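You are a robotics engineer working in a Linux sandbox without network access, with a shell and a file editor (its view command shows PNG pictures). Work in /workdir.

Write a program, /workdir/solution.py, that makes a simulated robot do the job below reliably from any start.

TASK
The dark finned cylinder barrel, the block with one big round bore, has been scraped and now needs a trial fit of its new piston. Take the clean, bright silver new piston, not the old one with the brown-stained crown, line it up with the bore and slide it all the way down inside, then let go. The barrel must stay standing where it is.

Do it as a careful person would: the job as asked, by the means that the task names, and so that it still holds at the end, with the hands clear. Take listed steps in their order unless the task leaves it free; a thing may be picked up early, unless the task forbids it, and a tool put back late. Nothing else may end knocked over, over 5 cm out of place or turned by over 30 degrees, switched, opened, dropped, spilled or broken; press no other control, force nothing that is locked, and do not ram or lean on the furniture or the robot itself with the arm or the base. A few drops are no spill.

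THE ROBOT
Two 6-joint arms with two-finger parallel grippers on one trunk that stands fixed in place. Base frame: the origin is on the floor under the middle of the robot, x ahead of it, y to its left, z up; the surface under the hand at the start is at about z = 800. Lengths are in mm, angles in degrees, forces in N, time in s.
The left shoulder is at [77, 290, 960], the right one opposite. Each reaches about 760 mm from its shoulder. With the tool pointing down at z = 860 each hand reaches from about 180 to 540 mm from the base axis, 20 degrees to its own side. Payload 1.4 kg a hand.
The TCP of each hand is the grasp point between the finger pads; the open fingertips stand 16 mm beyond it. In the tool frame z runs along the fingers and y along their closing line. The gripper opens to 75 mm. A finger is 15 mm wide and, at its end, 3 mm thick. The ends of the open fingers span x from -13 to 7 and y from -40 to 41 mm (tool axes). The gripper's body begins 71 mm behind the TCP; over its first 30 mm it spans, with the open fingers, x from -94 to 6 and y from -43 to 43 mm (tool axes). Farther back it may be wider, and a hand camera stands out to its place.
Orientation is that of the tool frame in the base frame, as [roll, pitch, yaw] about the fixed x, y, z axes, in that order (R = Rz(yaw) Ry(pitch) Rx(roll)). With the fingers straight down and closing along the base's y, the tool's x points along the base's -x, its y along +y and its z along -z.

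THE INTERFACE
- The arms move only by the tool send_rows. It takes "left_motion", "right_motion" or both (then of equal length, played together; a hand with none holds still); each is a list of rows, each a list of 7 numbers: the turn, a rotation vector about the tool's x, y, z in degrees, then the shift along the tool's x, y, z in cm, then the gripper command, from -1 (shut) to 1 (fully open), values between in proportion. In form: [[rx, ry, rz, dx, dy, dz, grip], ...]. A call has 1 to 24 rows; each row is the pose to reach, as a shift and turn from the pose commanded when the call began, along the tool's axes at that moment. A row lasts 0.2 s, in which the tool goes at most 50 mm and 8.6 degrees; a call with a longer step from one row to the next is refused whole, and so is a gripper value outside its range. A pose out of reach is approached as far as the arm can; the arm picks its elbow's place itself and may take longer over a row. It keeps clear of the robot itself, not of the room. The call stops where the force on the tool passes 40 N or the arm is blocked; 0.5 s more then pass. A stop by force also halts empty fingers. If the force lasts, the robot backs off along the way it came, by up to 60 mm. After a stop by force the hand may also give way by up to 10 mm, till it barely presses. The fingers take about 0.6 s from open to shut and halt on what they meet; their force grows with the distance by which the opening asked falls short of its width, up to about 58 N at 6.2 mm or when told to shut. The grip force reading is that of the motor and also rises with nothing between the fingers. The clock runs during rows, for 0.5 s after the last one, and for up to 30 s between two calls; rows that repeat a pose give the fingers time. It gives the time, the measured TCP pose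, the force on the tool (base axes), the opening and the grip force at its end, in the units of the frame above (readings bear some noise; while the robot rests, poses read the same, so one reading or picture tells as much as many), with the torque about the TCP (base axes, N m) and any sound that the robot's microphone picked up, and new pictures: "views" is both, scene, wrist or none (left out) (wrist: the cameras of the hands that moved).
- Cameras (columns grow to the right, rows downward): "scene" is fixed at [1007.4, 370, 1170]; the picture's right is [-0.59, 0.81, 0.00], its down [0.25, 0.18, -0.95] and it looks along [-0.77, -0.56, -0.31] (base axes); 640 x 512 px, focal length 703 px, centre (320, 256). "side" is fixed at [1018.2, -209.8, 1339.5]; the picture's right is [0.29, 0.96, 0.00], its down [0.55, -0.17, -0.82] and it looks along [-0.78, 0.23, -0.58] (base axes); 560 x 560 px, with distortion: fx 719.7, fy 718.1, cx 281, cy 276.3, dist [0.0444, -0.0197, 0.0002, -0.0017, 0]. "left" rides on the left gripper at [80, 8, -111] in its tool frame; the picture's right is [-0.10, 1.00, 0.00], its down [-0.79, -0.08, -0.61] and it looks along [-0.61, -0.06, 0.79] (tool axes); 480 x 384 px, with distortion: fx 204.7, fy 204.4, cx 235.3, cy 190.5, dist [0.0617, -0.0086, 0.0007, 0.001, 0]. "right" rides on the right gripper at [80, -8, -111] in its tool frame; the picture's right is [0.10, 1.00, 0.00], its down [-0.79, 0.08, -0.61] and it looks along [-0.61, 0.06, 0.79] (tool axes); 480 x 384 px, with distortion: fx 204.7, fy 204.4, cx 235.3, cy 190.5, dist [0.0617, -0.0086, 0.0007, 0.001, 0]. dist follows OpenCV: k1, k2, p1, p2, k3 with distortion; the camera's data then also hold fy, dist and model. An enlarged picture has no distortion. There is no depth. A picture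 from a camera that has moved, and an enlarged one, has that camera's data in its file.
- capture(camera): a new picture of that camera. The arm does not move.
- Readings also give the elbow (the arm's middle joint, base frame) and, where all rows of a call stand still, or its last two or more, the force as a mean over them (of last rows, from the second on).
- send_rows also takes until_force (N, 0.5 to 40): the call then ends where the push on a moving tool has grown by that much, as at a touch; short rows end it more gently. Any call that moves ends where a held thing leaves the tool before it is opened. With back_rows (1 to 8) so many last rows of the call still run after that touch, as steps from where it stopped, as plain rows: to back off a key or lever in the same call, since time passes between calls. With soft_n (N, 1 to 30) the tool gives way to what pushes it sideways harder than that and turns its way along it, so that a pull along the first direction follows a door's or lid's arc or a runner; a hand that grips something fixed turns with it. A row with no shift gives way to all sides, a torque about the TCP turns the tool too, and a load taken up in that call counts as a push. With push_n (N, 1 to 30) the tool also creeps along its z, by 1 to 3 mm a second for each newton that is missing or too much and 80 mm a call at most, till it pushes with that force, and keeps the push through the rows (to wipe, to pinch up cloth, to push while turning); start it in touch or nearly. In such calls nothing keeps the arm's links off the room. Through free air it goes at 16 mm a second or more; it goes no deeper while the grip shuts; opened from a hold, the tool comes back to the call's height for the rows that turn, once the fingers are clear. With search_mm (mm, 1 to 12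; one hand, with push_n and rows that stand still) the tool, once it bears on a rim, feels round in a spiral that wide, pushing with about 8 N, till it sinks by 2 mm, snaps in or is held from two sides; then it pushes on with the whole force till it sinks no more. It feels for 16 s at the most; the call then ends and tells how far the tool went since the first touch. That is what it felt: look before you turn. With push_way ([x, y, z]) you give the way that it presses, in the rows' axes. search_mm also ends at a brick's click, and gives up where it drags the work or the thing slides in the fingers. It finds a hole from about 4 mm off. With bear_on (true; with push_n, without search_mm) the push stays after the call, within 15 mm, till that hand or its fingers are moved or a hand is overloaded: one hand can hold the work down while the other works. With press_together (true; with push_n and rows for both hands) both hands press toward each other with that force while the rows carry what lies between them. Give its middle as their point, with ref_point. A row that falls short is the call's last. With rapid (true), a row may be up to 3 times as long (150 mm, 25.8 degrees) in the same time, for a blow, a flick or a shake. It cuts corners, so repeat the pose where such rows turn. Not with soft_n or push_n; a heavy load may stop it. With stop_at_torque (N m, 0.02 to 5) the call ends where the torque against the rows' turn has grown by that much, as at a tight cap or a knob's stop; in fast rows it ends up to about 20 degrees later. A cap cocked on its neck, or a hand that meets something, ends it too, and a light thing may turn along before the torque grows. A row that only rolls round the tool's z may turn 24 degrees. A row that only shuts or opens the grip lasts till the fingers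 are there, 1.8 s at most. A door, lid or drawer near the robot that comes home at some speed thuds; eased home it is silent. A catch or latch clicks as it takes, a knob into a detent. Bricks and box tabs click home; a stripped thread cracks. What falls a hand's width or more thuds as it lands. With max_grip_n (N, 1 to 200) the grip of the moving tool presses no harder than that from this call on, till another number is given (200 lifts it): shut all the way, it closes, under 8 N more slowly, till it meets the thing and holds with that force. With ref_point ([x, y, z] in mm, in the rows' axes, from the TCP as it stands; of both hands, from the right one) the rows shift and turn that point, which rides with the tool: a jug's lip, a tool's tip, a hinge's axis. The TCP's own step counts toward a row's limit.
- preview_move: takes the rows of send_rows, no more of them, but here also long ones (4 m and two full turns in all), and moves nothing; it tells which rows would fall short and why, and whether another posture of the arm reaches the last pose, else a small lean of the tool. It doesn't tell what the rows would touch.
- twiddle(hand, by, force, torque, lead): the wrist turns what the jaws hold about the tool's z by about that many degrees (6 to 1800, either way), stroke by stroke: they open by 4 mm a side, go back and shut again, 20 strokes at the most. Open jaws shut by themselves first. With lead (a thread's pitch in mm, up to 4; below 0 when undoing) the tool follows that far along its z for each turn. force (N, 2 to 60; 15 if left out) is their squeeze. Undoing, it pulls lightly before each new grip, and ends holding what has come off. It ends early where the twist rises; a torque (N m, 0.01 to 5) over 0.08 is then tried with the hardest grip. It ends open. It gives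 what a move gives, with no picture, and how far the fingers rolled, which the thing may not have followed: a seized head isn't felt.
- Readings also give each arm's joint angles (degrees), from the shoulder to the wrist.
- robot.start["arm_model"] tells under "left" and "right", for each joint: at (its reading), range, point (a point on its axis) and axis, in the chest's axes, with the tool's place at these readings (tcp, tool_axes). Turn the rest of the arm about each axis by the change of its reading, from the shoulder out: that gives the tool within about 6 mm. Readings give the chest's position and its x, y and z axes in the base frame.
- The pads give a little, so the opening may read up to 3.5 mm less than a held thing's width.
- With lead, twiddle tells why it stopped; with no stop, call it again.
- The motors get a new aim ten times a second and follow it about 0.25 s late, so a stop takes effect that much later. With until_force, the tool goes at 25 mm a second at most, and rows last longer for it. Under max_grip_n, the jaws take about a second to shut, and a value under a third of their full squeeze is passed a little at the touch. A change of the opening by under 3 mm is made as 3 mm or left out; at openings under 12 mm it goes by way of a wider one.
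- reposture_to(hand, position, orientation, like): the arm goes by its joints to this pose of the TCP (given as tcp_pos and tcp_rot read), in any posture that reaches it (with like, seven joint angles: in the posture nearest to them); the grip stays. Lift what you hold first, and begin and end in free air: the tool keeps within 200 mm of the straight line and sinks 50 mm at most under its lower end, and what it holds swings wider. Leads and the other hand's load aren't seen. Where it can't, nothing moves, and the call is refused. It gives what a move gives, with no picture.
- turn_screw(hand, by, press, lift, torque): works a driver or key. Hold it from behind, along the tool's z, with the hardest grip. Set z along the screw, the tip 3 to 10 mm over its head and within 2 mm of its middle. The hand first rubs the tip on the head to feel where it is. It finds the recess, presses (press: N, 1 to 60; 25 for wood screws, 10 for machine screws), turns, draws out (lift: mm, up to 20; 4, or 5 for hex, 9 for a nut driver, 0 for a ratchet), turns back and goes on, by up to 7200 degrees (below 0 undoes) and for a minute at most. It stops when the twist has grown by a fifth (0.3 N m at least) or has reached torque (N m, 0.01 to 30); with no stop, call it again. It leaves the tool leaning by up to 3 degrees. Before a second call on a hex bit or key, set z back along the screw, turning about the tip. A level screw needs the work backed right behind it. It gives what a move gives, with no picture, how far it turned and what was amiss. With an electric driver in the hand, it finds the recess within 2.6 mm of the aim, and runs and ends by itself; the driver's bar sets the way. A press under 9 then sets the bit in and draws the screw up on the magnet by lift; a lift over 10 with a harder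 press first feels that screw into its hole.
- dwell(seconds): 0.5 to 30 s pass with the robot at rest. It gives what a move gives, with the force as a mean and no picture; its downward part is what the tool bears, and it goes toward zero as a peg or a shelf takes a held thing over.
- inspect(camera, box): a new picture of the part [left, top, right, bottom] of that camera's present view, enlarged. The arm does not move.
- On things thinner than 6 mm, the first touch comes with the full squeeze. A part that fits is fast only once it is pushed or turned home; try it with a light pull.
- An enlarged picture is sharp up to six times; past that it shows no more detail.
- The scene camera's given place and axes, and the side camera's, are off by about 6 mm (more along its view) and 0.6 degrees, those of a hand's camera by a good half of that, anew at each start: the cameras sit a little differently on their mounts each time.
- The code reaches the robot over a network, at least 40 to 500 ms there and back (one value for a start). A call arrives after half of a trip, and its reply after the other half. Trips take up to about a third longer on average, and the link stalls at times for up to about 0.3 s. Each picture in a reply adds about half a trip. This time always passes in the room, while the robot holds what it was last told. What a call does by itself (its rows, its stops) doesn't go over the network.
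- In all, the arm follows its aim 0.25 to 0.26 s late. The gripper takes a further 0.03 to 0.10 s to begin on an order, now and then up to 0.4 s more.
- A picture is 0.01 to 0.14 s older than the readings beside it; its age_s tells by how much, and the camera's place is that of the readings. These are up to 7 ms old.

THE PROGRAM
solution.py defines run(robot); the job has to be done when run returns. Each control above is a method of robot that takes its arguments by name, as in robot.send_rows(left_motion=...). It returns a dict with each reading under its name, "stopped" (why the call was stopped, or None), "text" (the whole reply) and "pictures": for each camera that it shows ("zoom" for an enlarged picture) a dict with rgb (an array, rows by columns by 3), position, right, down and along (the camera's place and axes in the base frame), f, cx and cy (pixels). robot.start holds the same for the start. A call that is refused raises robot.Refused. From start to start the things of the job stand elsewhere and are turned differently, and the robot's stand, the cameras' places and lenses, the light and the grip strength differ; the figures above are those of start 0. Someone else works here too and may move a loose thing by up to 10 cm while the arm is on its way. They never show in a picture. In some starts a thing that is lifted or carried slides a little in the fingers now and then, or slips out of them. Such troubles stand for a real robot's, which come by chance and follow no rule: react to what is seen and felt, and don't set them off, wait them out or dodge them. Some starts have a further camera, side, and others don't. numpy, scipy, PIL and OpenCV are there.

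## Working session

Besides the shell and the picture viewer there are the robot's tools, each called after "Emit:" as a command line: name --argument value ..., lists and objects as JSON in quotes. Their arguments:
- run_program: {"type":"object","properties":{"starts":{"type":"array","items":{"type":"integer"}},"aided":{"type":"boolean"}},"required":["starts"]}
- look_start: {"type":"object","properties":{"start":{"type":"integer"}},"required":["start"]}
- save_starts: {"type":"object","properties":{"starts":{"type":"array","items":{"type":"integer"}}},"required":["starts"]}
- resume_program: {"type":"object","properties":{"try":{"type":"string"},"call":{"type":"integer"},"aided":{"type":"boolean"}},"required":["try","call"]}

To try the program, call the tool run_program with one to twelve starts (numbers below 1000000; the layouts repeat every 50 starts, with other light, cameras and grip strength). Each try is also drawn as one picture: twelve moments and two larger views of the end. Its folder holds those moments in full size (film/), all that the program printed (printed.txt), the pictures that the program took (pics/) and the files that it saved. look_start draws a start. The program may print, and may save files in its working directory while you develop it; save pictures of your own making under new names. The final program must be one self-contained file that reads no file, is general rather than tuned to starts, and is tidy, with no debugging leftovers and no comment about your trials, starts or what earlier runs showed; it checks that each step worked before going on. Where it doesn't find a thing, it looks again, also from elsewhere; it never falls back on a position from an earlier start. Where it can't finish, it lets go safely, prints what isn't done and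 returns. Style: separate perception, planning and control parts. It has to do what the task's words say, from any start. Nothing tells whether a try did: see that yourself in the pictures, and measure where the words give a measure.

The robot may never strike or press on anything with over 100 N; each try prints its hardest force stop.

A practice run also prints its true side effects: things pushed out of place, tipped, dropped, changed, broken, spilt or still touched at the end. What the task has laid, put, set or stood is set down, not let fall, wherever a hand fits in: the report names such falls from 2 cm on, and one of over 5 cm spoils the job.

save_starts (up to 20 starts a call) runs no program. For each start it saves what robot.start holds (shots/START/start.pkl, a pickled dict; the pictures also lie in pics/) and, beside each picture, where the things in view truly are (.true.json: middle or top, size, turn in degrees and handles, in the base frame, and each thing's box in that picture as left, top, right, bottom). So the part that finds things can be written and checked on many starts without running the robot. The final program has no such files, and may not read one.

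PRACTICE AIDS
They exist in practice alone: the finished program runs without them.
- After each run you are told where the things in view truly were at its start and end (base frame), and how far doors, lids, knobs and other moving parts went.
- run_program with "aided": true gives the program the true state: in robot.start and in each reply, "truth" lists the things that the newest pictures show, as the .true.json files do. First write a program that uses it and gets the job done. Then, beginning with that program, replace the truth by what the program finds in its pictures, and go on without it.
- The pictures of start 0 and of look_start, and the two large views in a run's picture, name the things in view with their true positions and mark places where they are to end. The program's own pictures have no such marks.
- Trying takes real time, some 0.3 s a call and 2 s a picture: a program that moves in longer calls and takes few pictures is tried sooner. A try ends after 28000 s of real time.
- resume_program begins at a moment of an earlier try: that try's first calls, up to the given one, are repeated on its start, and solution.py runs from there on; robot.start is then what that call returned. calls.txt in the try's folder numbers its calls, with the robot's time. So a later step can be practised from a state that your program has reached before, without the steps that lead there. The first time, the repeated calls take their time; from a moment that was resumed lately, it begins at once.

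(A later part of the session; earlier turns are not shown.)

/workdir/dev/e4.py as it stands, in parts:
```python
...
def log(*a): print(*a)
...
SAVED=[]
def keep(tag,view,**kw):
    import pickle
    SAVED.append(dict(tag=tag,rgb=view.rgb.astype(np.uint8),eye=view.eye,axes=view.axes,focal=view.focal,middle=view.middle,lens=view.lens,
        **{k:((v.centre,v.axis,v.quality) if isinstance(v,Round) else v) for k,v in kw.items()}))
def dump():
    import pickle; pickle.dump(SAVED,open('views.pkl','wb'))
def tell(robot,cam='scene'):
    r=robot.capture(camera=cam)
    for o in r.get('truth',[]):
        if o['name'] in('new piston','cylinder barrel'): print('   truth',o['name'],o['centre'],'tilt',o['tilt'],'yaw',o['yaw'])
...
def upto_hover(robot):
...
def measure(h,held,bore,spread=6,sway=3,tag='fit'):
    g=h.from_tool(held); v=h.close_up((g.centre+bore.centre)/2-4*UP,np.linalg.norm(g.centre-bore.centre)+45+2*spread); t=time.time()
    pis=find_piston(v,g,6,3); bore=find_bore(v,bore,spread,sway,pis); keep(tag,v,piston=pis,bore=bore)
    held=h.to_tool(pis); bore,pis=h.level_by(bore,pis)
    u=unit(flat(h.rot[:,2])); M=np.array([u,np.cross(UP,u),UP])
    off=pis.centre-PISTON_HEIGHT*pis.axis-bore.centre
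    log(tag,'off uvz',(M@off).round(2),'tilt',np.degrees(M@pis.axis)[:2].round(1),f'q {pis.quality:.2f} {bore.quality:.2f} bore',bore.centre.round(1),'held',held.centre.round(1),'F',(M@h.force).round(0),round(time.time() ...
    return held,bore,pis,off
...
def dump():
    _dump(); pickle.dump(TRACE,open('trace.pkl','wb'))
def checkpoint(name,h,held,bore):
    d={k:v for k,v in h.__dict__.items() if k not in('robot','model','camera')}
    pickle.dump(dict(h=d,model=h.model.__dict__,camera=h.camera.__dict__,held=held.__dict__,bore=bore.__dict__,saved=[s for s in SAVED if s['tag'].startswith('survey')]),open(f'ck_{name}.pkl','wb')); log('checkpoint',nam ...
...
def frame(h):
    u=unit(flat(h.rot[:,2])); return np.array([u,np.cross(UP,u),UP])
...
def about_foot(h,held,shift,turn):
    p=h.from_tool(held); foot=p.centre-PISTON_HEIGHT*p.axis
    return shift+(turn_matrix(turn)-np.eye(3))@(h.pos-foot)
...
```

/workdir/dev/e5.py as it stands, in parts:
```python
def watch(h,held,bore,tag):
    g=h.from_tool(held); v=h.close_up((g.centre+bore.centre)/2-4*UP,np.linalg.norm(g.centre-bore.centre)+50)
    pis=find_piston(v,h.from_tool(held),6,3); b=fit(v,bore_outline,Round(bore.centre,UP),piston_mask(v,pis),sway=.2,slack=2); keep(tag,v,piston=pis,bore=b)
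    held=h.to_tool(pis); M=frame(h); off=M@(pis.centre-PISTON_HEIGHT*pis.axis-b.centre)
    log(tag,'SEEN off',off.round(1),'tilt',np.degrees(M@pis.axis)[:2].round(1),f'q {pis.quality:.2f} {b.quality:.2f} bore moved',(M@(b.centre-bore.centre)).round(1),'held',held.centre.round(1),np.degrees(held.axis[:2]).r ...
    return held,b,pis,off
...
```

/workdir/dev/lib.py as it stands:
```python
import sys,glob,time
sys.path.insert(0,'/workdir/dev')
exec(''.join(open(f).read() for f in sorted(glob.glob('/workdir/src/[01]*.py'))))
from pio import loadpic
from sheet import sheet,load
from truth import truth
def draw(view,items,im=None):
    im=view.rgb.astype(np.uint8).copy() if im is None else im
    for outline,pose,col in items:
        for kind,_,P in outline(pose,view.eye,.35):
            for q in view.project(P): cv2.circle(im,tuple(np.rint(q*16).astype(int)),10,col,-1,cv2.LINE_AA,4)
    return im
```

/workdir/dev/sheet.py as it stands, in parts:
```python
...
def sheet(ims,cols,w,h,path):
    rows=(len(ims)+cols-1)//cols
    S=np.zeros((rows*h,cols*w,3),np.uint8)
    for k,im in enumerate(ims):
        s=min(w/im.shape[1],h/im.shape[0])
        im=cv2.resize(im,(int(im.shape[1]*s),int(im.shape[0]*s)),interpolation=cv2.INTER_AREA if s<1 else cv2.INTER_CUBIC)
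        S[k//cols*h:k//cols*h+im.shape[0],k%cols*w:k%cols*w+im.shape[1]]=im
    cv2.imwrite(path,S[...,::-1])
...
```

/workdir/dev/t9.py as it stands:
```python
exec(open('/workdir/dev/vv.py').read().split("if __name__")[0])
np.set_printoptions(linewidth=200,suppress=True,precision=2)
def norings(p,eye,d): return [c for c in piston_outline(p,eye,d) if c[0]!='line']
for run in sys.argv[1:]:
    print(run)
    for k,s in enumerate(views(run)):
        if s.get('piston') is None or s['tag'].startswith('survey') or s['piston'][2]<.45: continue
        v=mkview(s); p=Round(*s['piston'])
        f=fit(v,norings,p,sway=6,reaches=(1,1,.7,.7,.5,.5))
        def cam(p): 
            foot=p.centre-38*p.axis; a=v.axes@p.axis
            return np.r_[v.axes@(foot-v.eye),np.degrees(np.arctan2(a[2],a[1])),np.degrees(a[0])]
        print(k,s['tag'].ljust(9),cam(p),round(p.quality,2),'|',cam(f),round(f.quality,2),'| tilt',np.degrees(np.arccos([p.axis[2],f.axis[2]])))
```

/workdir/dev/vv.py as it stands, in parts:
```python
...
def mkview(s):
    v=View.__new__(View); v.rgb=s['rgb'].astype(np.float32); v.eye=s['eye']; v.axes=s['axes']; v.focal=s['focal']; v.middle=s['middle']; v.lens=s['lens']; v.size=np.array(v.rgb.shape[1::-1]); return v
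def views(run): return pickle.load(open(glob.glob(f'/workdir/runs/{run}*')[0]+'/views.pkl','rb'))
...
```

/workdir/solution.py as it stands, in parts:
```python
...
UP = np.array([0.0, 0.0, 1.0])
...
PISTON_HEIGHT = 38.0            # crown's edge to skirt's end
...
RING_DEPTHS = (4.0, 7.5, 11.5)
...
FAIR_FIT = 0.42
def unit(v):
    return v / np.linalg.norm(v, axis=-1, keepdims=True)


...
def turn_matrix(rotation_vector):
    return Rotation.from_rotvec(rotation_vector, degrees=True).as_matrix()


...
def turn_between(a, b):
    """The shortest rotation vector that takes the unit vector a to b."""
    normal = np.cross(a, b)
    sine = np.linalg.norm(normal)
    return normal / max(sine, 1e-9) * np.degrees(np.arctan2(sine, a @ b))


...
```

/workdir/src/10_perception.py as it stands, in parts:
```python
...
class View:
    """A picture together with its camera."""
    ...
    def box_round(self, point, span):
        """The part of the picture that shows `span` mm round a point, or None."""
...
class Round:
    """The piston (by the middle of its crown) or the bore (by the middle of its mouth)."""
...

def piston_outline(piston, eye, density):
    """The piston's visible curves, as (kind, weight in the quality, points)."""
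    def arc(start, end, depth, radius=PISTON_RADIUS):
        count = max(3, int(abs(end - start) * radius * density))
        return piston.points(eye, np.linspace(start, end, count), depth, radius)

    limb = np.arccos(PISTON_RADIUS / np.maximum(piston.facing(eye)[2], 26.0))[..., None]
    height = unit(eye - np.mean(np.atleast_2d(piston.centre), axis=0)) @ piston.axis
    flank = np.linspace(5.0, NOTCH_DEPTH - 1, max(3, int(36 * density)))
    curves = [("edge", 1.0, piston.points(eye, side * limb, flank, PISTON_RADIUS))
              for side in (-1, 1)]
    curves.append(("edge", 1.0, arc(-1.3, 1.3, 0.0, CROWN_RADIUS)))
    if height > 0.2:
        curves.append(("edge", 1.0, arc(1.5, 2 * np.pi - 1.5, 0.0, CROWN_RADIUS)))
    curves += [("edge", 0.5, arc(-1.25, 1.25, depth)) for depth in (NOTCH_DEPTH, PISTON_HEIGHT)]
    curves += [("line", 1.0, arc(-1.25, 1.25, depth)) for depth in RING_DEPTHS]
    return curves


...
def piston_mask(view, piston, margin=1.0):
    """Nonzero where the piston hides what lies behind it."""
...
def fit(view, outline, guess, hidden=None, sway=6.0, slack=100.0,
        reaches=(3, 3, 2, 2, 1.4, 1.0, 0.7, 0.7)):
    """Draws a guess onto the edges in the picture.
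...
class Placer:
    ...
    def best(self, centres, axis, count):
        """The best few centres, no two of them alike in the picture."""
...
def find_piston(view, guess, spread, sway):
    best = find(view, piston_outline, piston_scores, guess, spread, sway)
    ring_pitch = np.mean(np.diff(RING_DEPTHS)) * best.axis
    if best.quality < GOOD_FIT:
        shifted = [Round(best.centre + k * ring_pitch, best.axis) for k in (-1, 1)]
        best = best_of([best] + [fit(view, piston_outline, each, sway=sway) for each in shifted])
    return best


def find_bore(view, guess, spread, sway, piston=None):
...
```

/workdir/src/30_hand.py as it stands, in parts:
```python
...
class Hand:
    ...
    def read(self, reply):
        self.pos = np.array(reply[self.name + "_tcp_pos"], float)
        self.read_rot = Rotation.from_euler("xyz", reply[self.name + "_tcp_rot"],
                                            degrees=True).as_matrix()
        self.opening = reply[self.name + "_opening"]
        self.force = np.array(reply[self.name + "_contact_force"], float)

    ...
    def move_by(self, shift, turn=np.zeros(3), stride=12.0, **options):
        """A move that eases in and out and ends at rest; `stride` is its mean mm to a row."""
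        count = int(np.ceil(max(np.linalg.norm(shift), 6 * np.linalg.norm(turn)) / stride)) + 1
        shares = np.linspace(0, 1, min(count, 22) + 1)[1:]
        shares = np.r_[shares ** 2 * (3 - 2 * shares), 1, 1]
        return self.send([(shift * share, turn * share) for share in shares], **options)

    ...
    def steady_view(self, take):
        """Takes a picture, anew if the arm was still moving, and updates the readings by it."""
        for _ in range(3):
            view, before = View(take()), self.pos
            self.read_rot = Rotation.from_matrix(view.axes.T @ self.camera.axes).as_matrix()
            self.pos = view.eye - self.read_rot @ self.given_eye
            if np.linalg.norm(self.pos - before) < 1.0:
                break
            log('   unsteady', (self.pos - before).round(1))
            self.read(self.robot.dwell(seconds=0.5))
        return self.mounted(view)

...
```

```bash
cd /workdir && sed -i 's/^RING_DEPTHS = .*/RING_DEPTHS = (3.9, 7.3, 11.25)/' src/00_head.py && sed -i "s/v=mkview(s); p=Round(\*s\['piston'\])$/v=mkview(s); p=fit(v,piston_outline,Round(*s['piston']))/; s/foot=p.centre-38/foot=p.centre-37.3/" dev/t9.py && python dev/t9.py 017_start1 017_start6 011_start6 011_start1 015_start1
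```

```text
017_start1
4 approach  [  8.17 -73.65 199.33  -5.71   5.37] 0.73 | [  8.15 -73.64 199.21  -5.76   5.45] 0.74 | tilt [3.21 3.28]
5 approach  [ -0.19 -56.26 158.96  -3.08   4.53] 0.76 | [ -0.18 -56.3  158.88  -2.88   4.51] 0.79 | tilt [0.46 0.26]
6 approach  [ -2.58 -36.17 141.52  -1.43   4.53] 0.66 | [ -2.57 -36.1  141.5   -1.59   4.52] 0.88 | tilt [0.71 0.54]
7 held      [ -2.53 -37.53 139.48  -1.18   4.55] 0.64 | [ -2.54 -37.56 139.4   -1.03   4.6 ] 0.84 | tilt [0.44 0.31]
8 held      [ -2.6  -37.51 139.44  -1.17   4.64] 0.55 | [ -2.65 -37.55 139.4   -0.93   4.64] 0.76 | tilt [3.51 3.75]
9 fit       [ -2.75 -37.48 139.15  -1.29   4.62] 0.62 | [ -2.76 -37.76 139.06  -0.61   4.57] 0.86 | tilt [8.67 9.34]
10 hover     [ -2.67 -37.22 139.37  -2.45   4.73] 0.61 | [ -2.67 -37.56 139.15  -1.     4.63] 0.8 | tilt [7.39 8.82]
11 hover     [ -2.65 -37.2  139.35  -2.33   4.72] 0.61 | [ -2.67 -37.48 139.1   -1.16   4.69] 0.77 | tilt [7.4  8.56]
12 hover     [ -2.69 -37.47 139.18  -1.31   4.71] 0.6 | [ -2.68 -37.62 139.05  -0.81   4.62] 0.88 | tilt [8.31 8.81]
13 hover     [ -2.67 -37.48 139.19  -1.2    4.71] 0.63 | [ -2.65 -37.57 139.09  -0.88   4.63] 0.89 | tilt [8.48 8.79]
14 hover     [ -2.65 -37.17 139.62  -2.53   4.74] 0.64 | [ -2.65 -37.53 139.15  -1.01   4.62] 0.91 | tilt [7.41 8.91]
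15 down      [ -2.74 -37.1  139.51  -2.21   5.  ] 0.6 | [ -2.66 -37.41 139.19  -1.17   4.71] 0.88 | tilt [6.28 7.28]
16 turned    [ -2.65 -37.42 139.25  -0.93   4.72] 0.54 | [ -2.62 -37.52 139.23  -0.7    4.62] 0.72 | tilt [2.1  2.35]
17 in        [ -3.18 -37.11 139.03   2.86   4.85] 0.53 | [ -3.14 -37.13 139.12   2.79   4.71] 0.64 | tilt [3.62 3.57]
017_start6
4 approach  [-12.32 -72.13 205.79  -9.86   2.07] 0.83 | [-12.32 -72.15 205.84  -9.99   2.08] 0.85 | tilt [3.68 3.78]
5 approach  [ -2.75 -56.02 161.56  -6.42   3.62] 0.82 | [ -2.74 -56.02 161.51  -6.4    3.65] 0.87 | tilt [0.31 0.28]
6 approach  [ -1.27 -38.54 144.41  -6.71   4.35] 0.76 | [ -1.26 -38.65 144.29  -6.27   4.31] 0.89 | tilt [0.5  0.26]
7 held      [ -1.91 -38.97 142.61  -6.98   4.51] 0.8 | [ -1.92 -39.29 142.65  -6.18   4.47] 0.84 | tilt [0.48 0.33]
8 held      [ -1.85 -38.8  142.81  -7.57   4.44] 0.69 | [ -1.93 -39.37 142.8   -6.04   4.49] 0.83 | tilt [1.28 2.81]
9 fit       [ -1.95 -38.95 142.63  -7.23   4.43] 0.74 | [ -2.   -39.54 142.58  -5.82   4.43] 0.87 | tilt [7.36 8.75]
10 hover     [ -1.88 -38.9  142.87  -7.45   4.47] 0.71 | [ -1.94 -39.32 142.79  -6.19   4.48] 0.82 | tilt [6.38 7.62]
11 hover     [ -1.88 -38.78 142.67  -7.65   4.45] 0.7 | [ -1.96 -39.28 142.49  -6.22   4.5 ] 0.76 | tilt [6.11 7.54]
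12 hover     [ -1.82 -38.83 142.59  -7.51   4.43] 0.7 | [ -1.99 -39.31 142.59  -6.19   4.53] 0.83 | tilt [6.2  7.52]
13 down      [ -1.93 -38.55 143.05  -8.04   4.53] 0.67 | [ -1.95 -39.26 142.58  -6.09   4.48] 0.74 | tilt [5.32 7.26]
14 turned    [ -2.17 -39.44 138.71   0.52   4.85] 0.55 | [ -2.15 -39.38 138.78   0.43   4.8 ] 0.8 | tilt [7.88 7.78]
011_start6
4 approach  [-11.67 -65.14 211.89 -15.73   1.89] 0.83 | [-11.66 -65.16 211.99 -15.91   1.87] 0.87 | tilt [3.65 3.8 ]
5 approach  [ -1.77 -55.41 165.43 -12.23   3.25] 0.8 | [ -1.76 -55.42 165.49 -12.35   3.27] 0.86 | tilt [0.14 0.17]
6 approach  [ -1.   -38.9  147.02 -12.45   3.3 ] 0.79 | [ -1.   -38.9  146.97 -12.41   3.29] 0.88 | tilt [0.11 0.08]
7 held      [ -1.64 -39.64 144.91 -12.19   3.73] 0.83 | [ -1.64 -39.64 144.82 -12.17   3.71] 0.87 | tilt [0.09 0.08]
8 held      [ -1.62 -39.64 144.98 -12.19   3.73] 0.78 | [ -1.61 -39.64 144.91 -12.17   3.71] 0.89 | tilt [2.32 2.33]
9 fit       [ -1.71 -39.71 144.9  -12.19   3.7 ] 0.81 | [ -1.74 -39.71 144.73 -12.16   3.74] 0.89 | tilt [2.13 2.15]
10 fit       [ -1.67 -39.65 144.85 -12.2    3.71] 0.77 | [ -1.69 -39.65 144.74 -12.16   3.74] 0.87 | tilt [1.56 1.6 ]
11 fit       [ -1.62 -39.67 144.91 -12.17   3.67] 0.76 | [ -1.66 -39.67 144.8  -12.15   3.75] 0.86 | tilt [0.86 0.87]
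12 fit       [ -1.66 -39.65 144.84 -12.19   3.67] 0.78 | [ -1.69 -39.65 144.76 -12.16   3.75] 0.86 | tilt [0.82 0.81]
13 fit       [ -1.65 -39.64 144.79 -12.17   3.71] 0.79 | [ -1.66 -39.64 144.73 -12.15   3.73] 0.91 | tilt [0.38 0.41]
14 fit       [ -1.69 -39.61 144.76 -12.17   3.74] 0.75 | [ -1.7  -39.61 144.67 -12.16   3.76] 0.86 | tilt [0.22 0.2 ]
15 fit       [ -1.65 -39.64 144.8  -12.18   3.71] 0.77 | [ -1.66 -39.64 144.72 -12.16   3.74] 0.91 | tilt [0.4  0.37]
16 fit       [ -1.69 -39.63 144.87 -12.18   3.74] 0.75 | [ -1.7  -39.64 144.82 -12.17   3.77] 0.86 | tilt [0.28 0.3 ]
19 down      [ -1.7  -39.61 144.38 -11.49   3.93] 0.77 | [ -1.71 -39.61 144.3  -11.45   3.94] 0.88 | tilt [5.57 5.53]
011_start1
4 approach  [  7.83 -64.91 209.79 -15.56   4.93] 0.74 | [  7.8  -64.92 209.76 -15.71   4.95] 0.75 | tilt [3.09 3.24]
5 approach  [  2.54 -53.23 164.9  -12.24   3.35] 0.78 | [  2.53 -53.24 164.95 -12.35   3.43] 0.79 | tilt [0.07 0.21]
6 approach  [ -1.3  -36.55 146.85 -12.48   3.56] 0.77 | [ -1.29 -36.56 146.83 -12.48   3.53] 0.83 | tilt [0.12 0.13]
7 held      [ -2.05 -37.69 145.38 -12.28   3.58] 0.81 | [ -2.07 -37.7  145.28 -12.27   3.62] 0.81 | tilt [0.15 0.19]
8 held      [ -2.04 -37.68 145.46 -12.37   3.54] 0.78 | [ -2.06 -37.69 145.36 -12.31   3.6 ] 0.85 | tilt [1.76 1.83]
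9 fit       [ -2.3  -37.74 145.16 -12.27   3.66] 0.77 | [ -2.3  -37.75 144.94 -12.25   3.66] 0.83 | tilt [0.58 0.6 ]
10 fit       [ -2.18 -37.72 145.07 -12.27   3.6 ] 0.75 | [ -2.19 -37.73 144.97 -12.24   3.64] 0.84 | tilt [0.1  0.15]
11 fit       [ -2.13 -37.68 145.03 -12.27   3.53] 0.72 | [ -2.16 -37.69 144.98 -12.24   3.62] 0.86 | tilt [0.64 0.69]
12 fit       [ -2.15 -37.7  145.02 -12.28   3.57] 0.73 | [ -2.17 -37.71 144.96 -12.26   3.62] 0.87 | tilt [0.38 0.42]
13 fit       [ -2.18 -37.69 145.   -12.28   3.58] 0.7 | [ -2.19 -37.69 144.94 -12.25   3.61] 0.86 | tilt [0.47 0.51]
14 fit       [ -2.14 -37.7  145.   -12.22   3.51] 0.74 | [ -2.17 -37.71 144.97 -12.23   3.62] 0.87 | tilt [0.54 0.54]
15 fit       [ -2.17 -37.67 145.02 -12.31   3.59] 0.75 | [ -2.18 -37.68 144.97 -12.27   3.62] 0.87 | tilt [0.56 0.53]
16 fit       [ -2.15 -37.68 145.02 -12.25   3.58] 0.75 | [ -2.16 -37.69 144.98 -12.25   3.6 ] 0.91 | tilt [0.14 0.16]
17 fit       [ -2.17 -37.69 145.02 -12.25   3.59] 0.75 | [ -2.18 -37.7  144.99 -12.24   3.62] 0.89 | tilt [0.08 0.09]
20 down      [ -2.12 -37.68 145.48 -12.25   3.65] 0.67 | [ -2.16 -37.71 144.98 -12.17   3.63] 0.74 | tilt [3.47 3.39]
015_start1
```

```bash
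cd /workdir && python - <<'E'
s=open('src/10_perception.py').read()
s=s.replace('''def piston_outline(piston, eye, density):
    """The piston's visible curves, as (kind, weight in the quality, points)."""
''','''def piston_outline(piston, eye, density, rings=RING_DEPTHS):
    """The piston's visible curves, as (kind, weight in the quality, points)."""
''').replace('for depth in RING_DEPTHS]\n    return curves\n','''for depth in rings]
    return curves


def plain_piston_outline(piston, eye, density):
    """The rings help to know the piston, but their glints would skew a fine fit."""
    return piston_outline(piston, eye, density, rings=())
''').replace('''for each in shifted])
    return best
''','''for each in shifted])
    fine = fit(view, plain_piston_outline, best, sway=sway, reaches=(1.4, 1.0, 0.7, 0.7, 0.5))
    return Round(fine.centre, fine.axis, best.quality)
''')
open('src/10_perception.py','w').write(s)
s=open('src/30_hand.py').read()
s=s.replace("if np.linalg.norm(self.pos - before) < 1.0:","if np.linalg.norm(self.pos - before) < 1.6:")
open('src/30_hand.py','w').write(s)
E
cat > dev/e6.py <<'E'
def cross_check(robot,h,bore,pis):
    M=frame(h); off=pis.centre-PISTON_HEIGHT*pis.axis-bore.centre
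    for cam in('side','scene'):
        if cam not in robot.start['pictures']: continue
        view=View(robot.start['pictures'][cam]); b=Round(*[s['bore'] for s in SAVED if s['tag']=='survey_bore_'+cam][-1])
        z=View(robot.inspect(camera=cam,box=view.box_round(b.centre+18*UP,95))['pictures']['zoom'])
        T=turn_matrix(turn_between(UP,b.axis))
        g=Round(b.centre+T@(pis.centre-bore.centre),T@pis.axis)
        p=fit(z,plain_piston_outline,g,sway=1,slack=2,reaches=(2,2,1.4,1,.7,.7,.5)); bb=fit(z,bore_outline,b,piston_mask(z,p),sway=.2,slack=1.5,reaches=(2,1.4,1,.7,.7))
        keep('cross_'+cam,z,piston=p,bore=bb)
        side=unit(np.cross(bb.centre-z.eye,bb.axis)); foot=p.centre-PISTON_HEIGHT*p.axis; ref=bb.centre+off[2]*bb.axis
        lat=(unit(foot-z.eye)-unit(ref-z.eye))@side*np.linalg.norm(ref-z.eye)
        log('  cross',cam,'dir uv',(M@side)[:2].round(2),'seen %.2f'%lat,'wrist says %.2f'%(off@side),'tilt %.1f vs %.1f'%(np.degrees((p.axis-bb.axis)@side),np.degrees(pis.axis@side)),f'q {p.quality:.2f} {bb.quality:.2f}')
def goto(h,held,bore,target,tilt=0,tol=.6,tries=6):
    M=frame(h); axis=unit(UP+np.tan(np.radians(tilt))*M[0]); held,b,pis,off=watch(h,held,bore,'hover')
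    for k in range(tries):
        if b.quality>FAIR_FIT: bore=Round(b.centre,UP)
        turn=turn_between(pis.axis,axis); miss=np.array(target,float)-off
        if np.linalg.norm(miss[:2])<tol and abs(miss[2])<3 and np.linalg.norm(turn)<1: break
        if np.linalg.norm(turn)<.7: turn*=0
        if abs(miss[2])<2: miss[2]=0
        h.move_by(about_foot(h,held,miss@M,turn),turn,stride=4); held,b,pis,off=watch(h,held,bore,'hover')
    return held,Round(b.centre,UP),pis,off
E
cat > dev/m11.py <<'E'
def run(robot):
  try:
    h,held,bore=upto_hover(robot)
    held,bore,pis,off=measure(h,held,bore,30,4)
    held,bore,pis,off=goto(h,held,bore,[0,0,22],0,2,3)
    held,bore,pis,off=measure(h,held,bore); checkpoint('a',h,held,bore); cross_check(robot,h,bore,pis)
    held,bore,pis,off=goto(h,held,bore,[0,0,10],0,.8,4); checkpoint('c',h,held,bore); cross_check(robot,h,bore,pis); tell(robot)
  except SystemExit: log('gave up')
  finally: dump()
E
cat src/*.py dev/e4.py dev/e5.py dev/e6.py dev/m11.py > solution.py
```

```text
(no output)
```

Emit:
run_program --starts '[1,6,2,8]' --aided true

```text
start 1: the program ran to its end; ended at 75 s after 42 calls; force stops 0; side effects: new piston is still touched; picture: runs/018_start1/film.png
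truly, at the start (base frame, mm): new piston middle [494.0, -30.0, 820.0], turned -72.0 degrees; cylinder bore top [626.0, 151.0, 800.0], turned -119.0 degrees; dowel pin middle [616.0, 117.0, 888.0], turned -149.0 degrees; dowel pin middle [636.0, 185.0, 888.0], turned -148.0 degrees; cylinder barrel middle [629.0, 142.0, 844.0], turned -149.0 degrees; air filter box middle [734.0, 338.0, 843.0], turned -90.0 degrees
truly, at the end (base frame, mm): new piston middle [627.0, 149.0, 915.0], turned -49.0 degrees; cylinder bore top [626.0, 151.0, 800.0], turned -119.0 degrees; dowel pin middle [616.0, 117.0, 888.0], turned -149.0 degrees; dowel pin middle [636.0, 185.0, 888.0], turned -148.0 degrees; cylinder barrel middle [629.0, 142.0, 844.0], turned -149.0 degrees; air filter box middle [734.0, 338.0, 843.0], turned -90.0 degrees; bottle cap middle [897.0, 38.0, 843.0], turned 149.0 degrees; pliers middle [920.0, 220.0, 808.0], turned 38.0 degrees; pressure plate middle [684.0, 445.0, 812.0], turned -90.0 degrees; petrol bottle middle [832.0, -71.0, 843.0], turned 149.0 degrees; pipe-handled hammer middle [846.0, 405.0, 813.0], turned -96.0 degrees; large spanner middle [650.0, 525.0, 804.0], turned 144.0 degrees; engine bracket middle [655.0, 548.0, 802.0], turned 144.0 degrees; tommy bar middle [717.0, 553.0, 804.0], turned -71.0 degrees; deep socket middle [758.0, 544.0, 811.0], turned -100.0 degrees
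ach 1 [489.  -38.  853.3] [-1.3  3. ] q0.74 2.4
   err [ 47.3 -19.7 -42.1] [-3.3 -1.8 -0.2] lean [-1.   2.9  1.2]
approach 0.35 [489.7 -33.9 850.9] [-0.1 -0. ] q0.74 0.3
   err [ 14.2  -7.6 -20.1] [-0.   0.1  0.1] lean [-1.   3.   1.1]
approach 0 [489.9 -34.6 850.5] [ 0.1 -0.2] q0.64 0.3
   err [ 0.6 -0.1 -0.5] [0.3 0.3 0. ] lean [-0.9  2.7  1.1]
opening 49.4 32.3 held [-5.3  0.4  4.6] [-44.1  -0. ] q0.64
held [-2.9  0.2  3.2] [-44.3   0. ] q0.68
held [-3.   0.1  3.3] [-44.3   0.1] q0.58
   truth new piston [466.0, -9.0, 917.0] tilt 3 yaw -72.0
   truth cylinder barrel [629.0, 142.0, 844.0] tilt 0 yaw -149.0
fit off uvz [-18.31 -19.92  29.16] tilt [8.  0.2] q 0.63 0.82 bore [626.7 149.9 898. ] held [-2.7 -0.   3.3] F [-7. -0. -3.] 0.8
hover SEEN off [-17.8 -19.7  29.1] tilt [7.6 0.3] q 0.64 0.82 bore moved [-0.4 -0.1  0.3] held [-2.7  0.1  3. ] [-44.3   0.1]
hover SEEN off [-2.7  3.6  5.1] tilt [2. 0.] q 0.65 0.72 bore moved [0.1 0.2 1.8] held [-2.7  0.1  3. ] [-44.4   0. ]
hover SEEN off [-0.9  3.3 16.9] tilt [ 0.4 -0. ] q 0.60 0.81 bore moved [-0.5 -2.6  0.3] held [-2.7  0.1  2.9] [-44.2   0. ]
hover SEEN off [ 1.4  2.5 23.3] tilt [-0.1 -0.1] q 0.63 0.83 bore moved [-0.  -0.5  0.3] held [-2.7  0.1  2.9] [-44.2   0. ]
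fit off uvz [ 1.31  2.43 23.36] tilt [ 0.3 -0.1] q 0.66 0.83 bore [625.1 147.2 900.7] held [-2.8  0.   3.1] F [ 2.  1. -4.] 0.2
checkpoint a t 58.0
  cross side dir uv [ 0.94 -0.35] seen 3.30 wrist says 0.34 tilt -0.0 vs 0.2 q 0.34 0.83
  cross scene dir uv [-0.8  0.6] seen -1.97 wrist says 0.31 tilt -0.4 vs -0.5 q 0.34 0.76
hover SEEN off [ 1.4  2.3 23.7] tilt [-0. -0.] q 0.64 0.83 bore moved [0. 0. 0.] held [-2.7  0.1  2.9] [-44.2   0. ]
hover SEEN off [-0.   0.6 14.8] tilt [0.1 0. ] q 0.62 0.82 bore moved [-0.1 -0.2 -0.1] held [-2.7  0.1  3. ] [-44.3   0.1]
hover SEEN off [ 1.4 -1.1 14.8] tilt [-0.4 -0. ] q 0.62 0.81 bore moved [ 0.2 -0.3 -0.4] held [-2.6  0.1  2.9] [-44.3   0. ]
hover SEEN off [-1.2 -1.4  7.2] tilt [0. 0.] q 0.61 0.79 bore moved [-0.4  0.7  0.3] held [-2.7  0.1  3. ] [-44.3   0. ]
hover SEEN off [-1.1 -1.4  7.3] tilt [0.1 0. ] q 0.61 0.79 bore moved [ 0.2  1.  -0.2] held [-2.7  0.1  3. ] [-44.4   0. ]
checkpoint c t 71.9
  cross side dir uv [ 0.94 -0.35] seen -0.05 wrist says -0.54 tilt 0.2 vs -0.0 q 0.10 0.71
  cross scene dir uv [-0.8  0.6] seen -2.09 wrist says 0.01 tilt -0.3 vs -0.3 q 0.36 0.72
   truth new piston [627.0, 149.0, 915.0] tilt 0 yaw -49.0
   truth cylinder barrel [629.0, 142.0, 844.0] tilt 0 yaw -149.0

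start 6: the program ran to its end; ended at 58 s after 43 calls; force stops 0; side effects: new piston is still touched; picture: runs/018_start6/film.png
truly, at the start (base frame, mm): new piston middle [414.0, -158.0, 820.0], turned 162.0 degrees; cylinder bore top [454.0, 41.0, 800.0], turned -12.0 degrees; dowel pin middle [418.0, 41.0, 888.0], turned -42.0 degrees; cylinder barrel middle [462.0, 47.0, 844.0], turned -42.0 degrees; dowel pin middle [490.0, 41.0, 888.0], turned -42.0 degrees; air filter box middle [684.0, 288.0, 843.0], turned -90.0 degrees
truly, at the end (base frame, mm): new piston middle [456.0, 39.0, 919.0], turned -180.0 degrees; cylinder bore top [454.0, 41.0, 800.0], turned -12.0 degrees; dowel pin middle [418.0, 41.0, 888.0], turned -42.0 degrees; dowel pin middle [490.0, 41.0, 888.0], turned -42.0 degrees; cylinder barrel middle [462.0, 47.0, 844.0], turned -42.0 degrees; air filter box middle [684.0, 288.0, 843.0], turned -90.0 degrees; petrol bottle middle [782.0, -121.0, 843.0], turned 149.0 degrees
', tilt=np.float64(46.0), azimuth=np.float64(-51.950836136001435), cost=np.float64(0.0))
fingers [ 1.3  0.8 -0.8] 0.47
approach 1 [ 410.4 -169.4  854.7] [-3.4  1.5] q0.83 2.7
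   err [ 18.7 -49.4 -42.6] [-1.7 -3.9 -0.4] lean [ 1.2  3.4 -1.3]
approach 0.35 [ 407.3 -169.5  853.3] [ 0. -0.] q0.82 0.3
   err [  8.7 -13.2 -19.2] [0.4 0.1 0.2] lean [ 1.2  3.3 -1.3]
approach 0 [ 407.2 -169.9  853.1] [0.1 0. ] q0.77 0.6
   err [-1.   1.7 -2. ] [0.3 0.3 0.2] lean [ 1.2  3.3 -1.2]
approach 0 [ 407.3 -170.   853.1] [0. 0.] q0.75 0.3
   err [ 0.7 -0.3  0.3] [-0.2 -0.2 -0.2] lean [ 1.1  3.3 -1.2]
opening 49.4 34.4 held [-5.2  0.4  3.4] [-41.  -0.] q0.75
held [-8.6  0.1  3.1] [-40.5  -0. ] q0.77
held [-8.7  0.1  3.4] [-40.6  -0.1] q0.65
   truth new piston [391.0, -131.0, 918.0] tilt 2 yaw 162.0
   truth cylinder barrel [462.0, 47.0, 844.0] tilt 0 yaw -42.0
fit off uvz [-6.92  1.06 24.32] tilt [6.6 0.5] q 0.67 0.86 bore [455.5  33.2 898.4] held [-8.6  0.   3.2] F [ 3. -1. -0.] 1.0
hover SEEN off [-6.6  1.1 24.1] tilt [6.6 0.5] q 0.65 0.86 bore moved [-0.3  0.1  0.3] held [-8.6  0.1  3.3] [-40.6  -0. ]
hover SEEN off [-2.9  2.4 19.1] tilt [1.  0.2] q 0.65 0.85 bore moved [-0.7 -0.4  1.2] held [-8.7  0.1  3.4] [-40.7  -0.1]
hover SEEN off [-0.8  3.1 20.9] tilt [ 0.3 -0.1] q 0.66 0.86 bore moved [ 0.  -2.1  0.2] held [-8.7  0.1  3.4] [-40.7  -0.1]
hover SEEN off [-0.8  0.8 21. ] tilt [ 0.1 -0.2] q 0.66 0.85 bore moved [-0.   0.1  0. ] held [-8.7  0.1  3.3] [-40.6  -0.1]
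fit off uvz [-0.92  0.77 21.2 ] tilt [ 0.2 -0.2] q 0.64 0.85 bore [453.4  31.9 900.1] held [-8.7  0.1  3.2] F [ 2.  1. -1.] 0.2
checkpoint a t 50.6
  cross side dir uv [-0.5   0.86] seen 0.05 wrist says 1.15 tilt -0.6 vs -0.1 q 0.34 0.79
  cross scene dir uv [0.49 0.87] seen 0.91 wrist says 0.35 tilt 0.4 vs 0.3 q 0.32 0.75
hover SEEN off [-0.8  0.7 21.1] tilt [ 0.3 -0.2] q 0.64 0.86 bore moved [-0.  -0.1 -0. ] held [-8.7  0.1  3.4] [-40.6  -0.1]
hover SEEN off [ 2.2 -0.1 19.3] tilt [-1.  -0.2] q 0.64 0.82 bore moved [-0.4 -0.3 -0.3] held [-8.6  0.1  3.1] [-40.5  -0.1]
hover SEEN off [ 0.1 -0.2 11.7] tilt [-0.6 -0.1] q 0.67 0.77 bore moved [ 0.1  0.2 -0.3] held [-8.6  0.1  3.2] [-40.5  -0. ]
checkpoint c t 56.5
  cross side dir uv [-0.5   0.87] seen -0.90 wrist says -0.17 tilt -0.4 vs 0.3 q 0.24 0.75
  cross scene dir uv [0.49 0.87] seen 1.17 wrist says -0.07 tilt -0.5 vs -0.1 q 0.32 0.70
   truth new piston [456.0, 39.0, 919.0] tilt 0 yaw -180.0
   truth cylinder barrel [462.0, 47.0, 844.0] tilt 0 yaw -42.0

start 2: the program ran to its end; ended at 60 s after 37 calls; force stops 0; side effects: new piston is still touched; picture: runs/018_start2/film.png
truly, at the start (base frame, mm): new piston middle [427.0, 57.0, 820.0], turned -120.0 degrees; dowel pin middle [494.0, 156.0, 888.0], turned -157.0 degrees; dowel pin middle [524.0, 220.0, 888.0], turned -157.0 degrees; cylinder barrel middle [511.0, 178.0, 844.0], turned -157.0 degrees; air filter box middle [684.0, 388.0, 843.0], turned -90.0 degrees
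truly, at the end (base frame, mm): new piston middle [511.0, 188.0, 919.0], turned -101.0 degrees; cylinder bore top [509.0, 188.0, 800.0], turned -127.0 degrees; dowel pin middle [494.0, 156.0, 888.0], turned -157.0 degrees; dowel pin middle [524.0, 220.0, 888.0], turned -157.0 degrees; cylinder barrel middle [511.0, 178.0, 844.0], turned -157.0 degrees; air filter box middle [684.0, 388.0, 843.0], turned -90.0 degrees; petrol bottle middle [782.0, -21.0, 843.0], turned 149.0 degrees; bottle cap middle [847.0, 88.0, 843.0], turned 149.0 degrees; pliers middle [870.0, 270.0, 808.0], turned 38.0 degrees; large spanner middle [600.0, 575.0, 804.0], turned 144.0 degrees; pipe-handled hammer middle [796.0, 455.0, 813.0], turned -96.0 degrees; engine bracket middle [605.0, 598.0, 802.0], turned 144.0 degrees
piston side [440.8  71.7 860.2] [-0.1 -0. ] q0.81
piston scene [439.4  54.2 847.6] [ 0.2 -0. ] q0.64
bore side [517.6 193.4 896. ] [-0.2 -0.1] q0.87
bore scene [511.2 186.5 893.4] [ 0. -0.] q0.79
Plan(hand='left', tilt=np.float64(46.0), azimuth=np.float64(-31.950043078695625), cost=np.float64(3.973241900405349))
fingers [-6.3 -0.5  4.4] 0.57
approach 1 [427.7  59.8 838.8] [-1.7 -2.4] q0.78 2.0
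   err [ 28.6 -32.7 -54.6] [ 2.6 -2.  -0.4] lean [ 2.   0.2 -2.1]
approach 0.35 [425.9  56.6 839.5] [-0. -0.] q0.75 0.3
   err [ 13.3  -8.9 -18.3] [-0.1 -0.1  0.2] lean [ 2.1  0.2 -2.1]
approach 0 [427.3  57.5 839.4] [0.1 0. ] q0.75 0.3
   err [ 0.4  1.1 -0. ] [-0.2  0.2 -0. ] lean [ 2.   0.1 -2.1]
opening 49.0 35.3 held [-4.2  1.2  2.9] [-41.3   0.3] q0.75
held [-1.5  0.2  2.3] [-41.6   0.3] q0.77
held [-1.5  0.2  2.2] [-41.6   0.3] q0.66
   truth new piston [398.0, 76.0, 933.0] tilt 3 yaw -120.0
   truth cylinder barrel [511.0, 178.0, 844.0] tilt 0 yaw -157.0
fit off uvz [-5.73  3.05 36.06] tilt [7.8 0.5] q 0.68 0.87 bore [511.8 188.8 887.9] held [-1.4  0.1  2.4] F [-4.  0. -2.] 0.3
hover SEEN off [-5.4  3.1 35.8] tilt [7.9 0.5] q 0.68 0.87 bore moved [-0.2  0.1  0.3] held [-1.6  0.2  2.4] [-41.7   0.3]
hover SEEN off [-2.4  3.1 14.6] tilt [1.4 0. ] q 0.69 0.84 bore moved [-0.1 -2.3  0.3] held [-1.4  0.2  2.2] [-41.7   0.3]
hover SEEN off [ 0.4  0.3 20.4] tilt [ 0.1 -0.1] q 0.68 0.83 bore moved [-0.   0.3  0.5] held [-1.5  0.2  2.4] [-41.7   0.3]
fit off uvz [ 0.23  0.38 20.5 ] tilt [0.2 0.1] q 0.69 0.86 bore [511.  186.8 888.8] held [-1.5  0.2  2.3] F [ 5. -0. -0.] 0.3
checkpoint a t 51.3
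  cross side dir uv [-0.97  0.24] seen -0.56 wrist says -0.18 tilt -0.1 vs -0.3 q 0.15 0.79
  cross scene dir uv [0.17 0.98] seen 0.27 wrist says 0.42 tilt 0.2 vs 0.2 q 0.43 0.82
hover SEEN off [ 0.2  0.3 20.5] tilt [0.3 0.1] q 0.67 0.85 bore moved [-0.1  0.   0. ] held [-1.5  0.2  2.3] [-41.6   0.3]
hover SEEN off [ 0.1  0.3 14.9] tilt [-0.2  0.1] q 0.68 0.85 bore moved [-0.3  0.4 -0.3] held [-1.4  0.2  2.2] [-41.7   0.3]
hover SEEN off [ 0.   0.3 12.3] tilt [-0.4  0.2] q 0.69 0.84 bore moved [ 0.1 -0.2 -0.3] held [-1.4  0.2  2.3] [-41.7   0.3]
checkpoint c t 58.5
  cross side dir uv [-0.97  0.24] seen -2.19 wrist says 0.04 tilt 0.1 vs 0.3 q 0.37 0.77
  cross scene dir uv [0.17 0.98] seen 0.14 wrist says 0.28 tilt 0.1 vs 0.1 q 0.44 0.72
   truth new piston [511.0, 188.0, 919.0] tilt 0 yaw -101.0
   truth cylinder barrel [511.0, 178.0, 844.0] tilt 0 yaw -157.0

start 8: the program ran to its end; ended at 78 s after 30 calls; force stops 0; side effects: none; picture: runs/018_start8/film.png
truly, at the start (base frame, mm): new piston middle [586.0, -103.0, 820.0], turned -176.0 degrees; cylinder bore top [564.0, 21.0, 800.0], turned -66.0 degrees; dowel pin middle [543.0, 50.0, 888.0], turned -96.0 degrees; cylinder barrel middle [573.0, 18.0, 844.0], turned -96.0 degrees; dowel pin middle [585.0, -8.0, 888.0], turned -96.0 degrees
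truly, at the end (base frame, mm): new piston middle [632.0, -168.0, 820.0], turned 174.0 degrees; cylinder bore top [567.0, 33.0, 800.0], turned -39.0 degrees; dowel pin middle [599.0, 17.0, 888.0], turned -69.0 degrees; dowel pin middle [535.0, 50.0, 888.0], turned -69.0 degrees; cylinder barrel middle [577.0, 35.0, 844.0], turned -69.0 degrees; petrol bottle middle [832.0, -71.0, 843.0], turned 149.0 degrees; bottle cap middle [897.0, 38.0, 843.0], turned 149.0 degrees
piston side [ 575.1 -115.9  851.2] [-0.2  0.2] q0.78
piston scene [ 582.5 -118.4  847. ] [-0.1 -0.4] q0.76
bore side [561.7  19.1 889.6] [-0.1  0.2] q0.85
bore scene [558.1  15.3 891.7] [-0.1 -0.1] q0.76
Plan(hand='right', tilt=np.float64(56.0), azimuth=np.float64(20.138660350937464), cost=np.float64(12.464716326181682))
fingers [-5.   2.5  2.8] 0.53
approach 1 [614.9 -57.9 866.6] [-1.5  0.7] q0.23 4.0
   err [ 78.6  66.8 -28.2] [-0.5 -2.1  0.2] lean [-0.7  1.2  1. ]
approach 0.35 [609.3 -56.  871.8] [2.3 1.5] q0.28 3.3
   err [  2.8  14.1 -17.3] [-1.1  3.3  1.5] lean [-1.  -1.5  1.6]
approach 0 [593.2 -55.2 876.3] [-1.2 -0.8] q0.29 3.0
   err [-27.9  -4.1 -11.2] [-0.6  1.4  0.1] lean [-0.8 -0.1  1.3]
   REPLY t 51.0 stopped in row 6 (right hand): the arm was blocked (hand on something outside); the commanded pose is now the measured one ['stops so far: 1', 'stopped in row 6 (right hand): the arm was blocked (hand on something outside); the commanded pose is now the measured one'] pos [605.2 -56.4 890.7] open 75.0 F [ 0.6 -0.3 -0.5]
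   REPLY t 53.0 None ['stops so far: 1'] pos [594.9 -57.7 886. ] open 75.0 F [3.6 0.6 1.7]
   REPLY t 54.7 None ['stops so far: 1'] pos [591.9 -57.7 885.6] open 75.0 F [ 3.2 -1.   1.8]
approach 0 [597.3 -49.5 871. ] [0.7 0.5] q0.29 2.5
   err [ -2.9   5.2 -17.7] [-1.7  2.7  0.3] lean [-1.  -1.   1.5]
   REPLY t 59.1 None ['stops so far: 1'] pos [594.1 -57.2 885.6] open 74.8 F [-3.3 -4.3  5.6]
   REPLY t 60.9 None ['stops so far: 1'] pos [601.6 -54.9 884.8] open 74.5 F [-3.7 -6.7  8.7]
   REPLY t 62.6 None ['stops so far: 1'] pos [603.8 -52.9 884.3] open 74.5 F [-2.9 -8.1  9.2]
approach 0 [594.4 -49.2 874.3] [-0.8 -0.6] q0.30 3.2
   err [-17.9   0.6 -12.9] [-0.1  2.2  1.2] lean [-0.8 -0.1  1.3]
   REPLY t 69.2 None ['stops so far: 1'] pos [556.8 -47.4 815.6] open 0.0 F [-1.2 -1.   1.8]
opening 0.0 7.7 held [13.4  6.6 -2.2] [-48.6  -0.6] q0.30
held [  5.5  -0.8 -16. ] [-47.1   3.9] q0.19
   REPLY t 75.1 None ['stops so far: 1'] pos [527.  -58.3 951.5] open 0.0 F [ 0.7  0.  -1.9]
held [ 6.2 -1.2 -8.7] [-47.9  -0.1] q0.26
   truth new piston [632.0, -168.0, 820.0] tilt 0 yaw 174.0
   truth cylinder barrel [577.0, 35.0, 844.0] tilt 0 yaw -69.0
gave up
```

```bash
cd /workdir && python - <<'E'
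import sys; sys.argv=['x']
exec(open('/workdir/dev/vv.py').read().split("if __name__")[0])
ims=[]
for run in('018_start1','018_start6','018_start2'):
    for s in views(run):
        if s['tag'].startswith('cross'):
            v=mkview(s); ims.append(draw(v,[(plain_piston_outline,Round(*s['piston']),(255,0,0)),(bore_outline,Round(*s['bore']),(0,255,0))]))
sheet(ims,4,480,420,'/workdir/dev/s.png')
E
```

```text
(no output)
```

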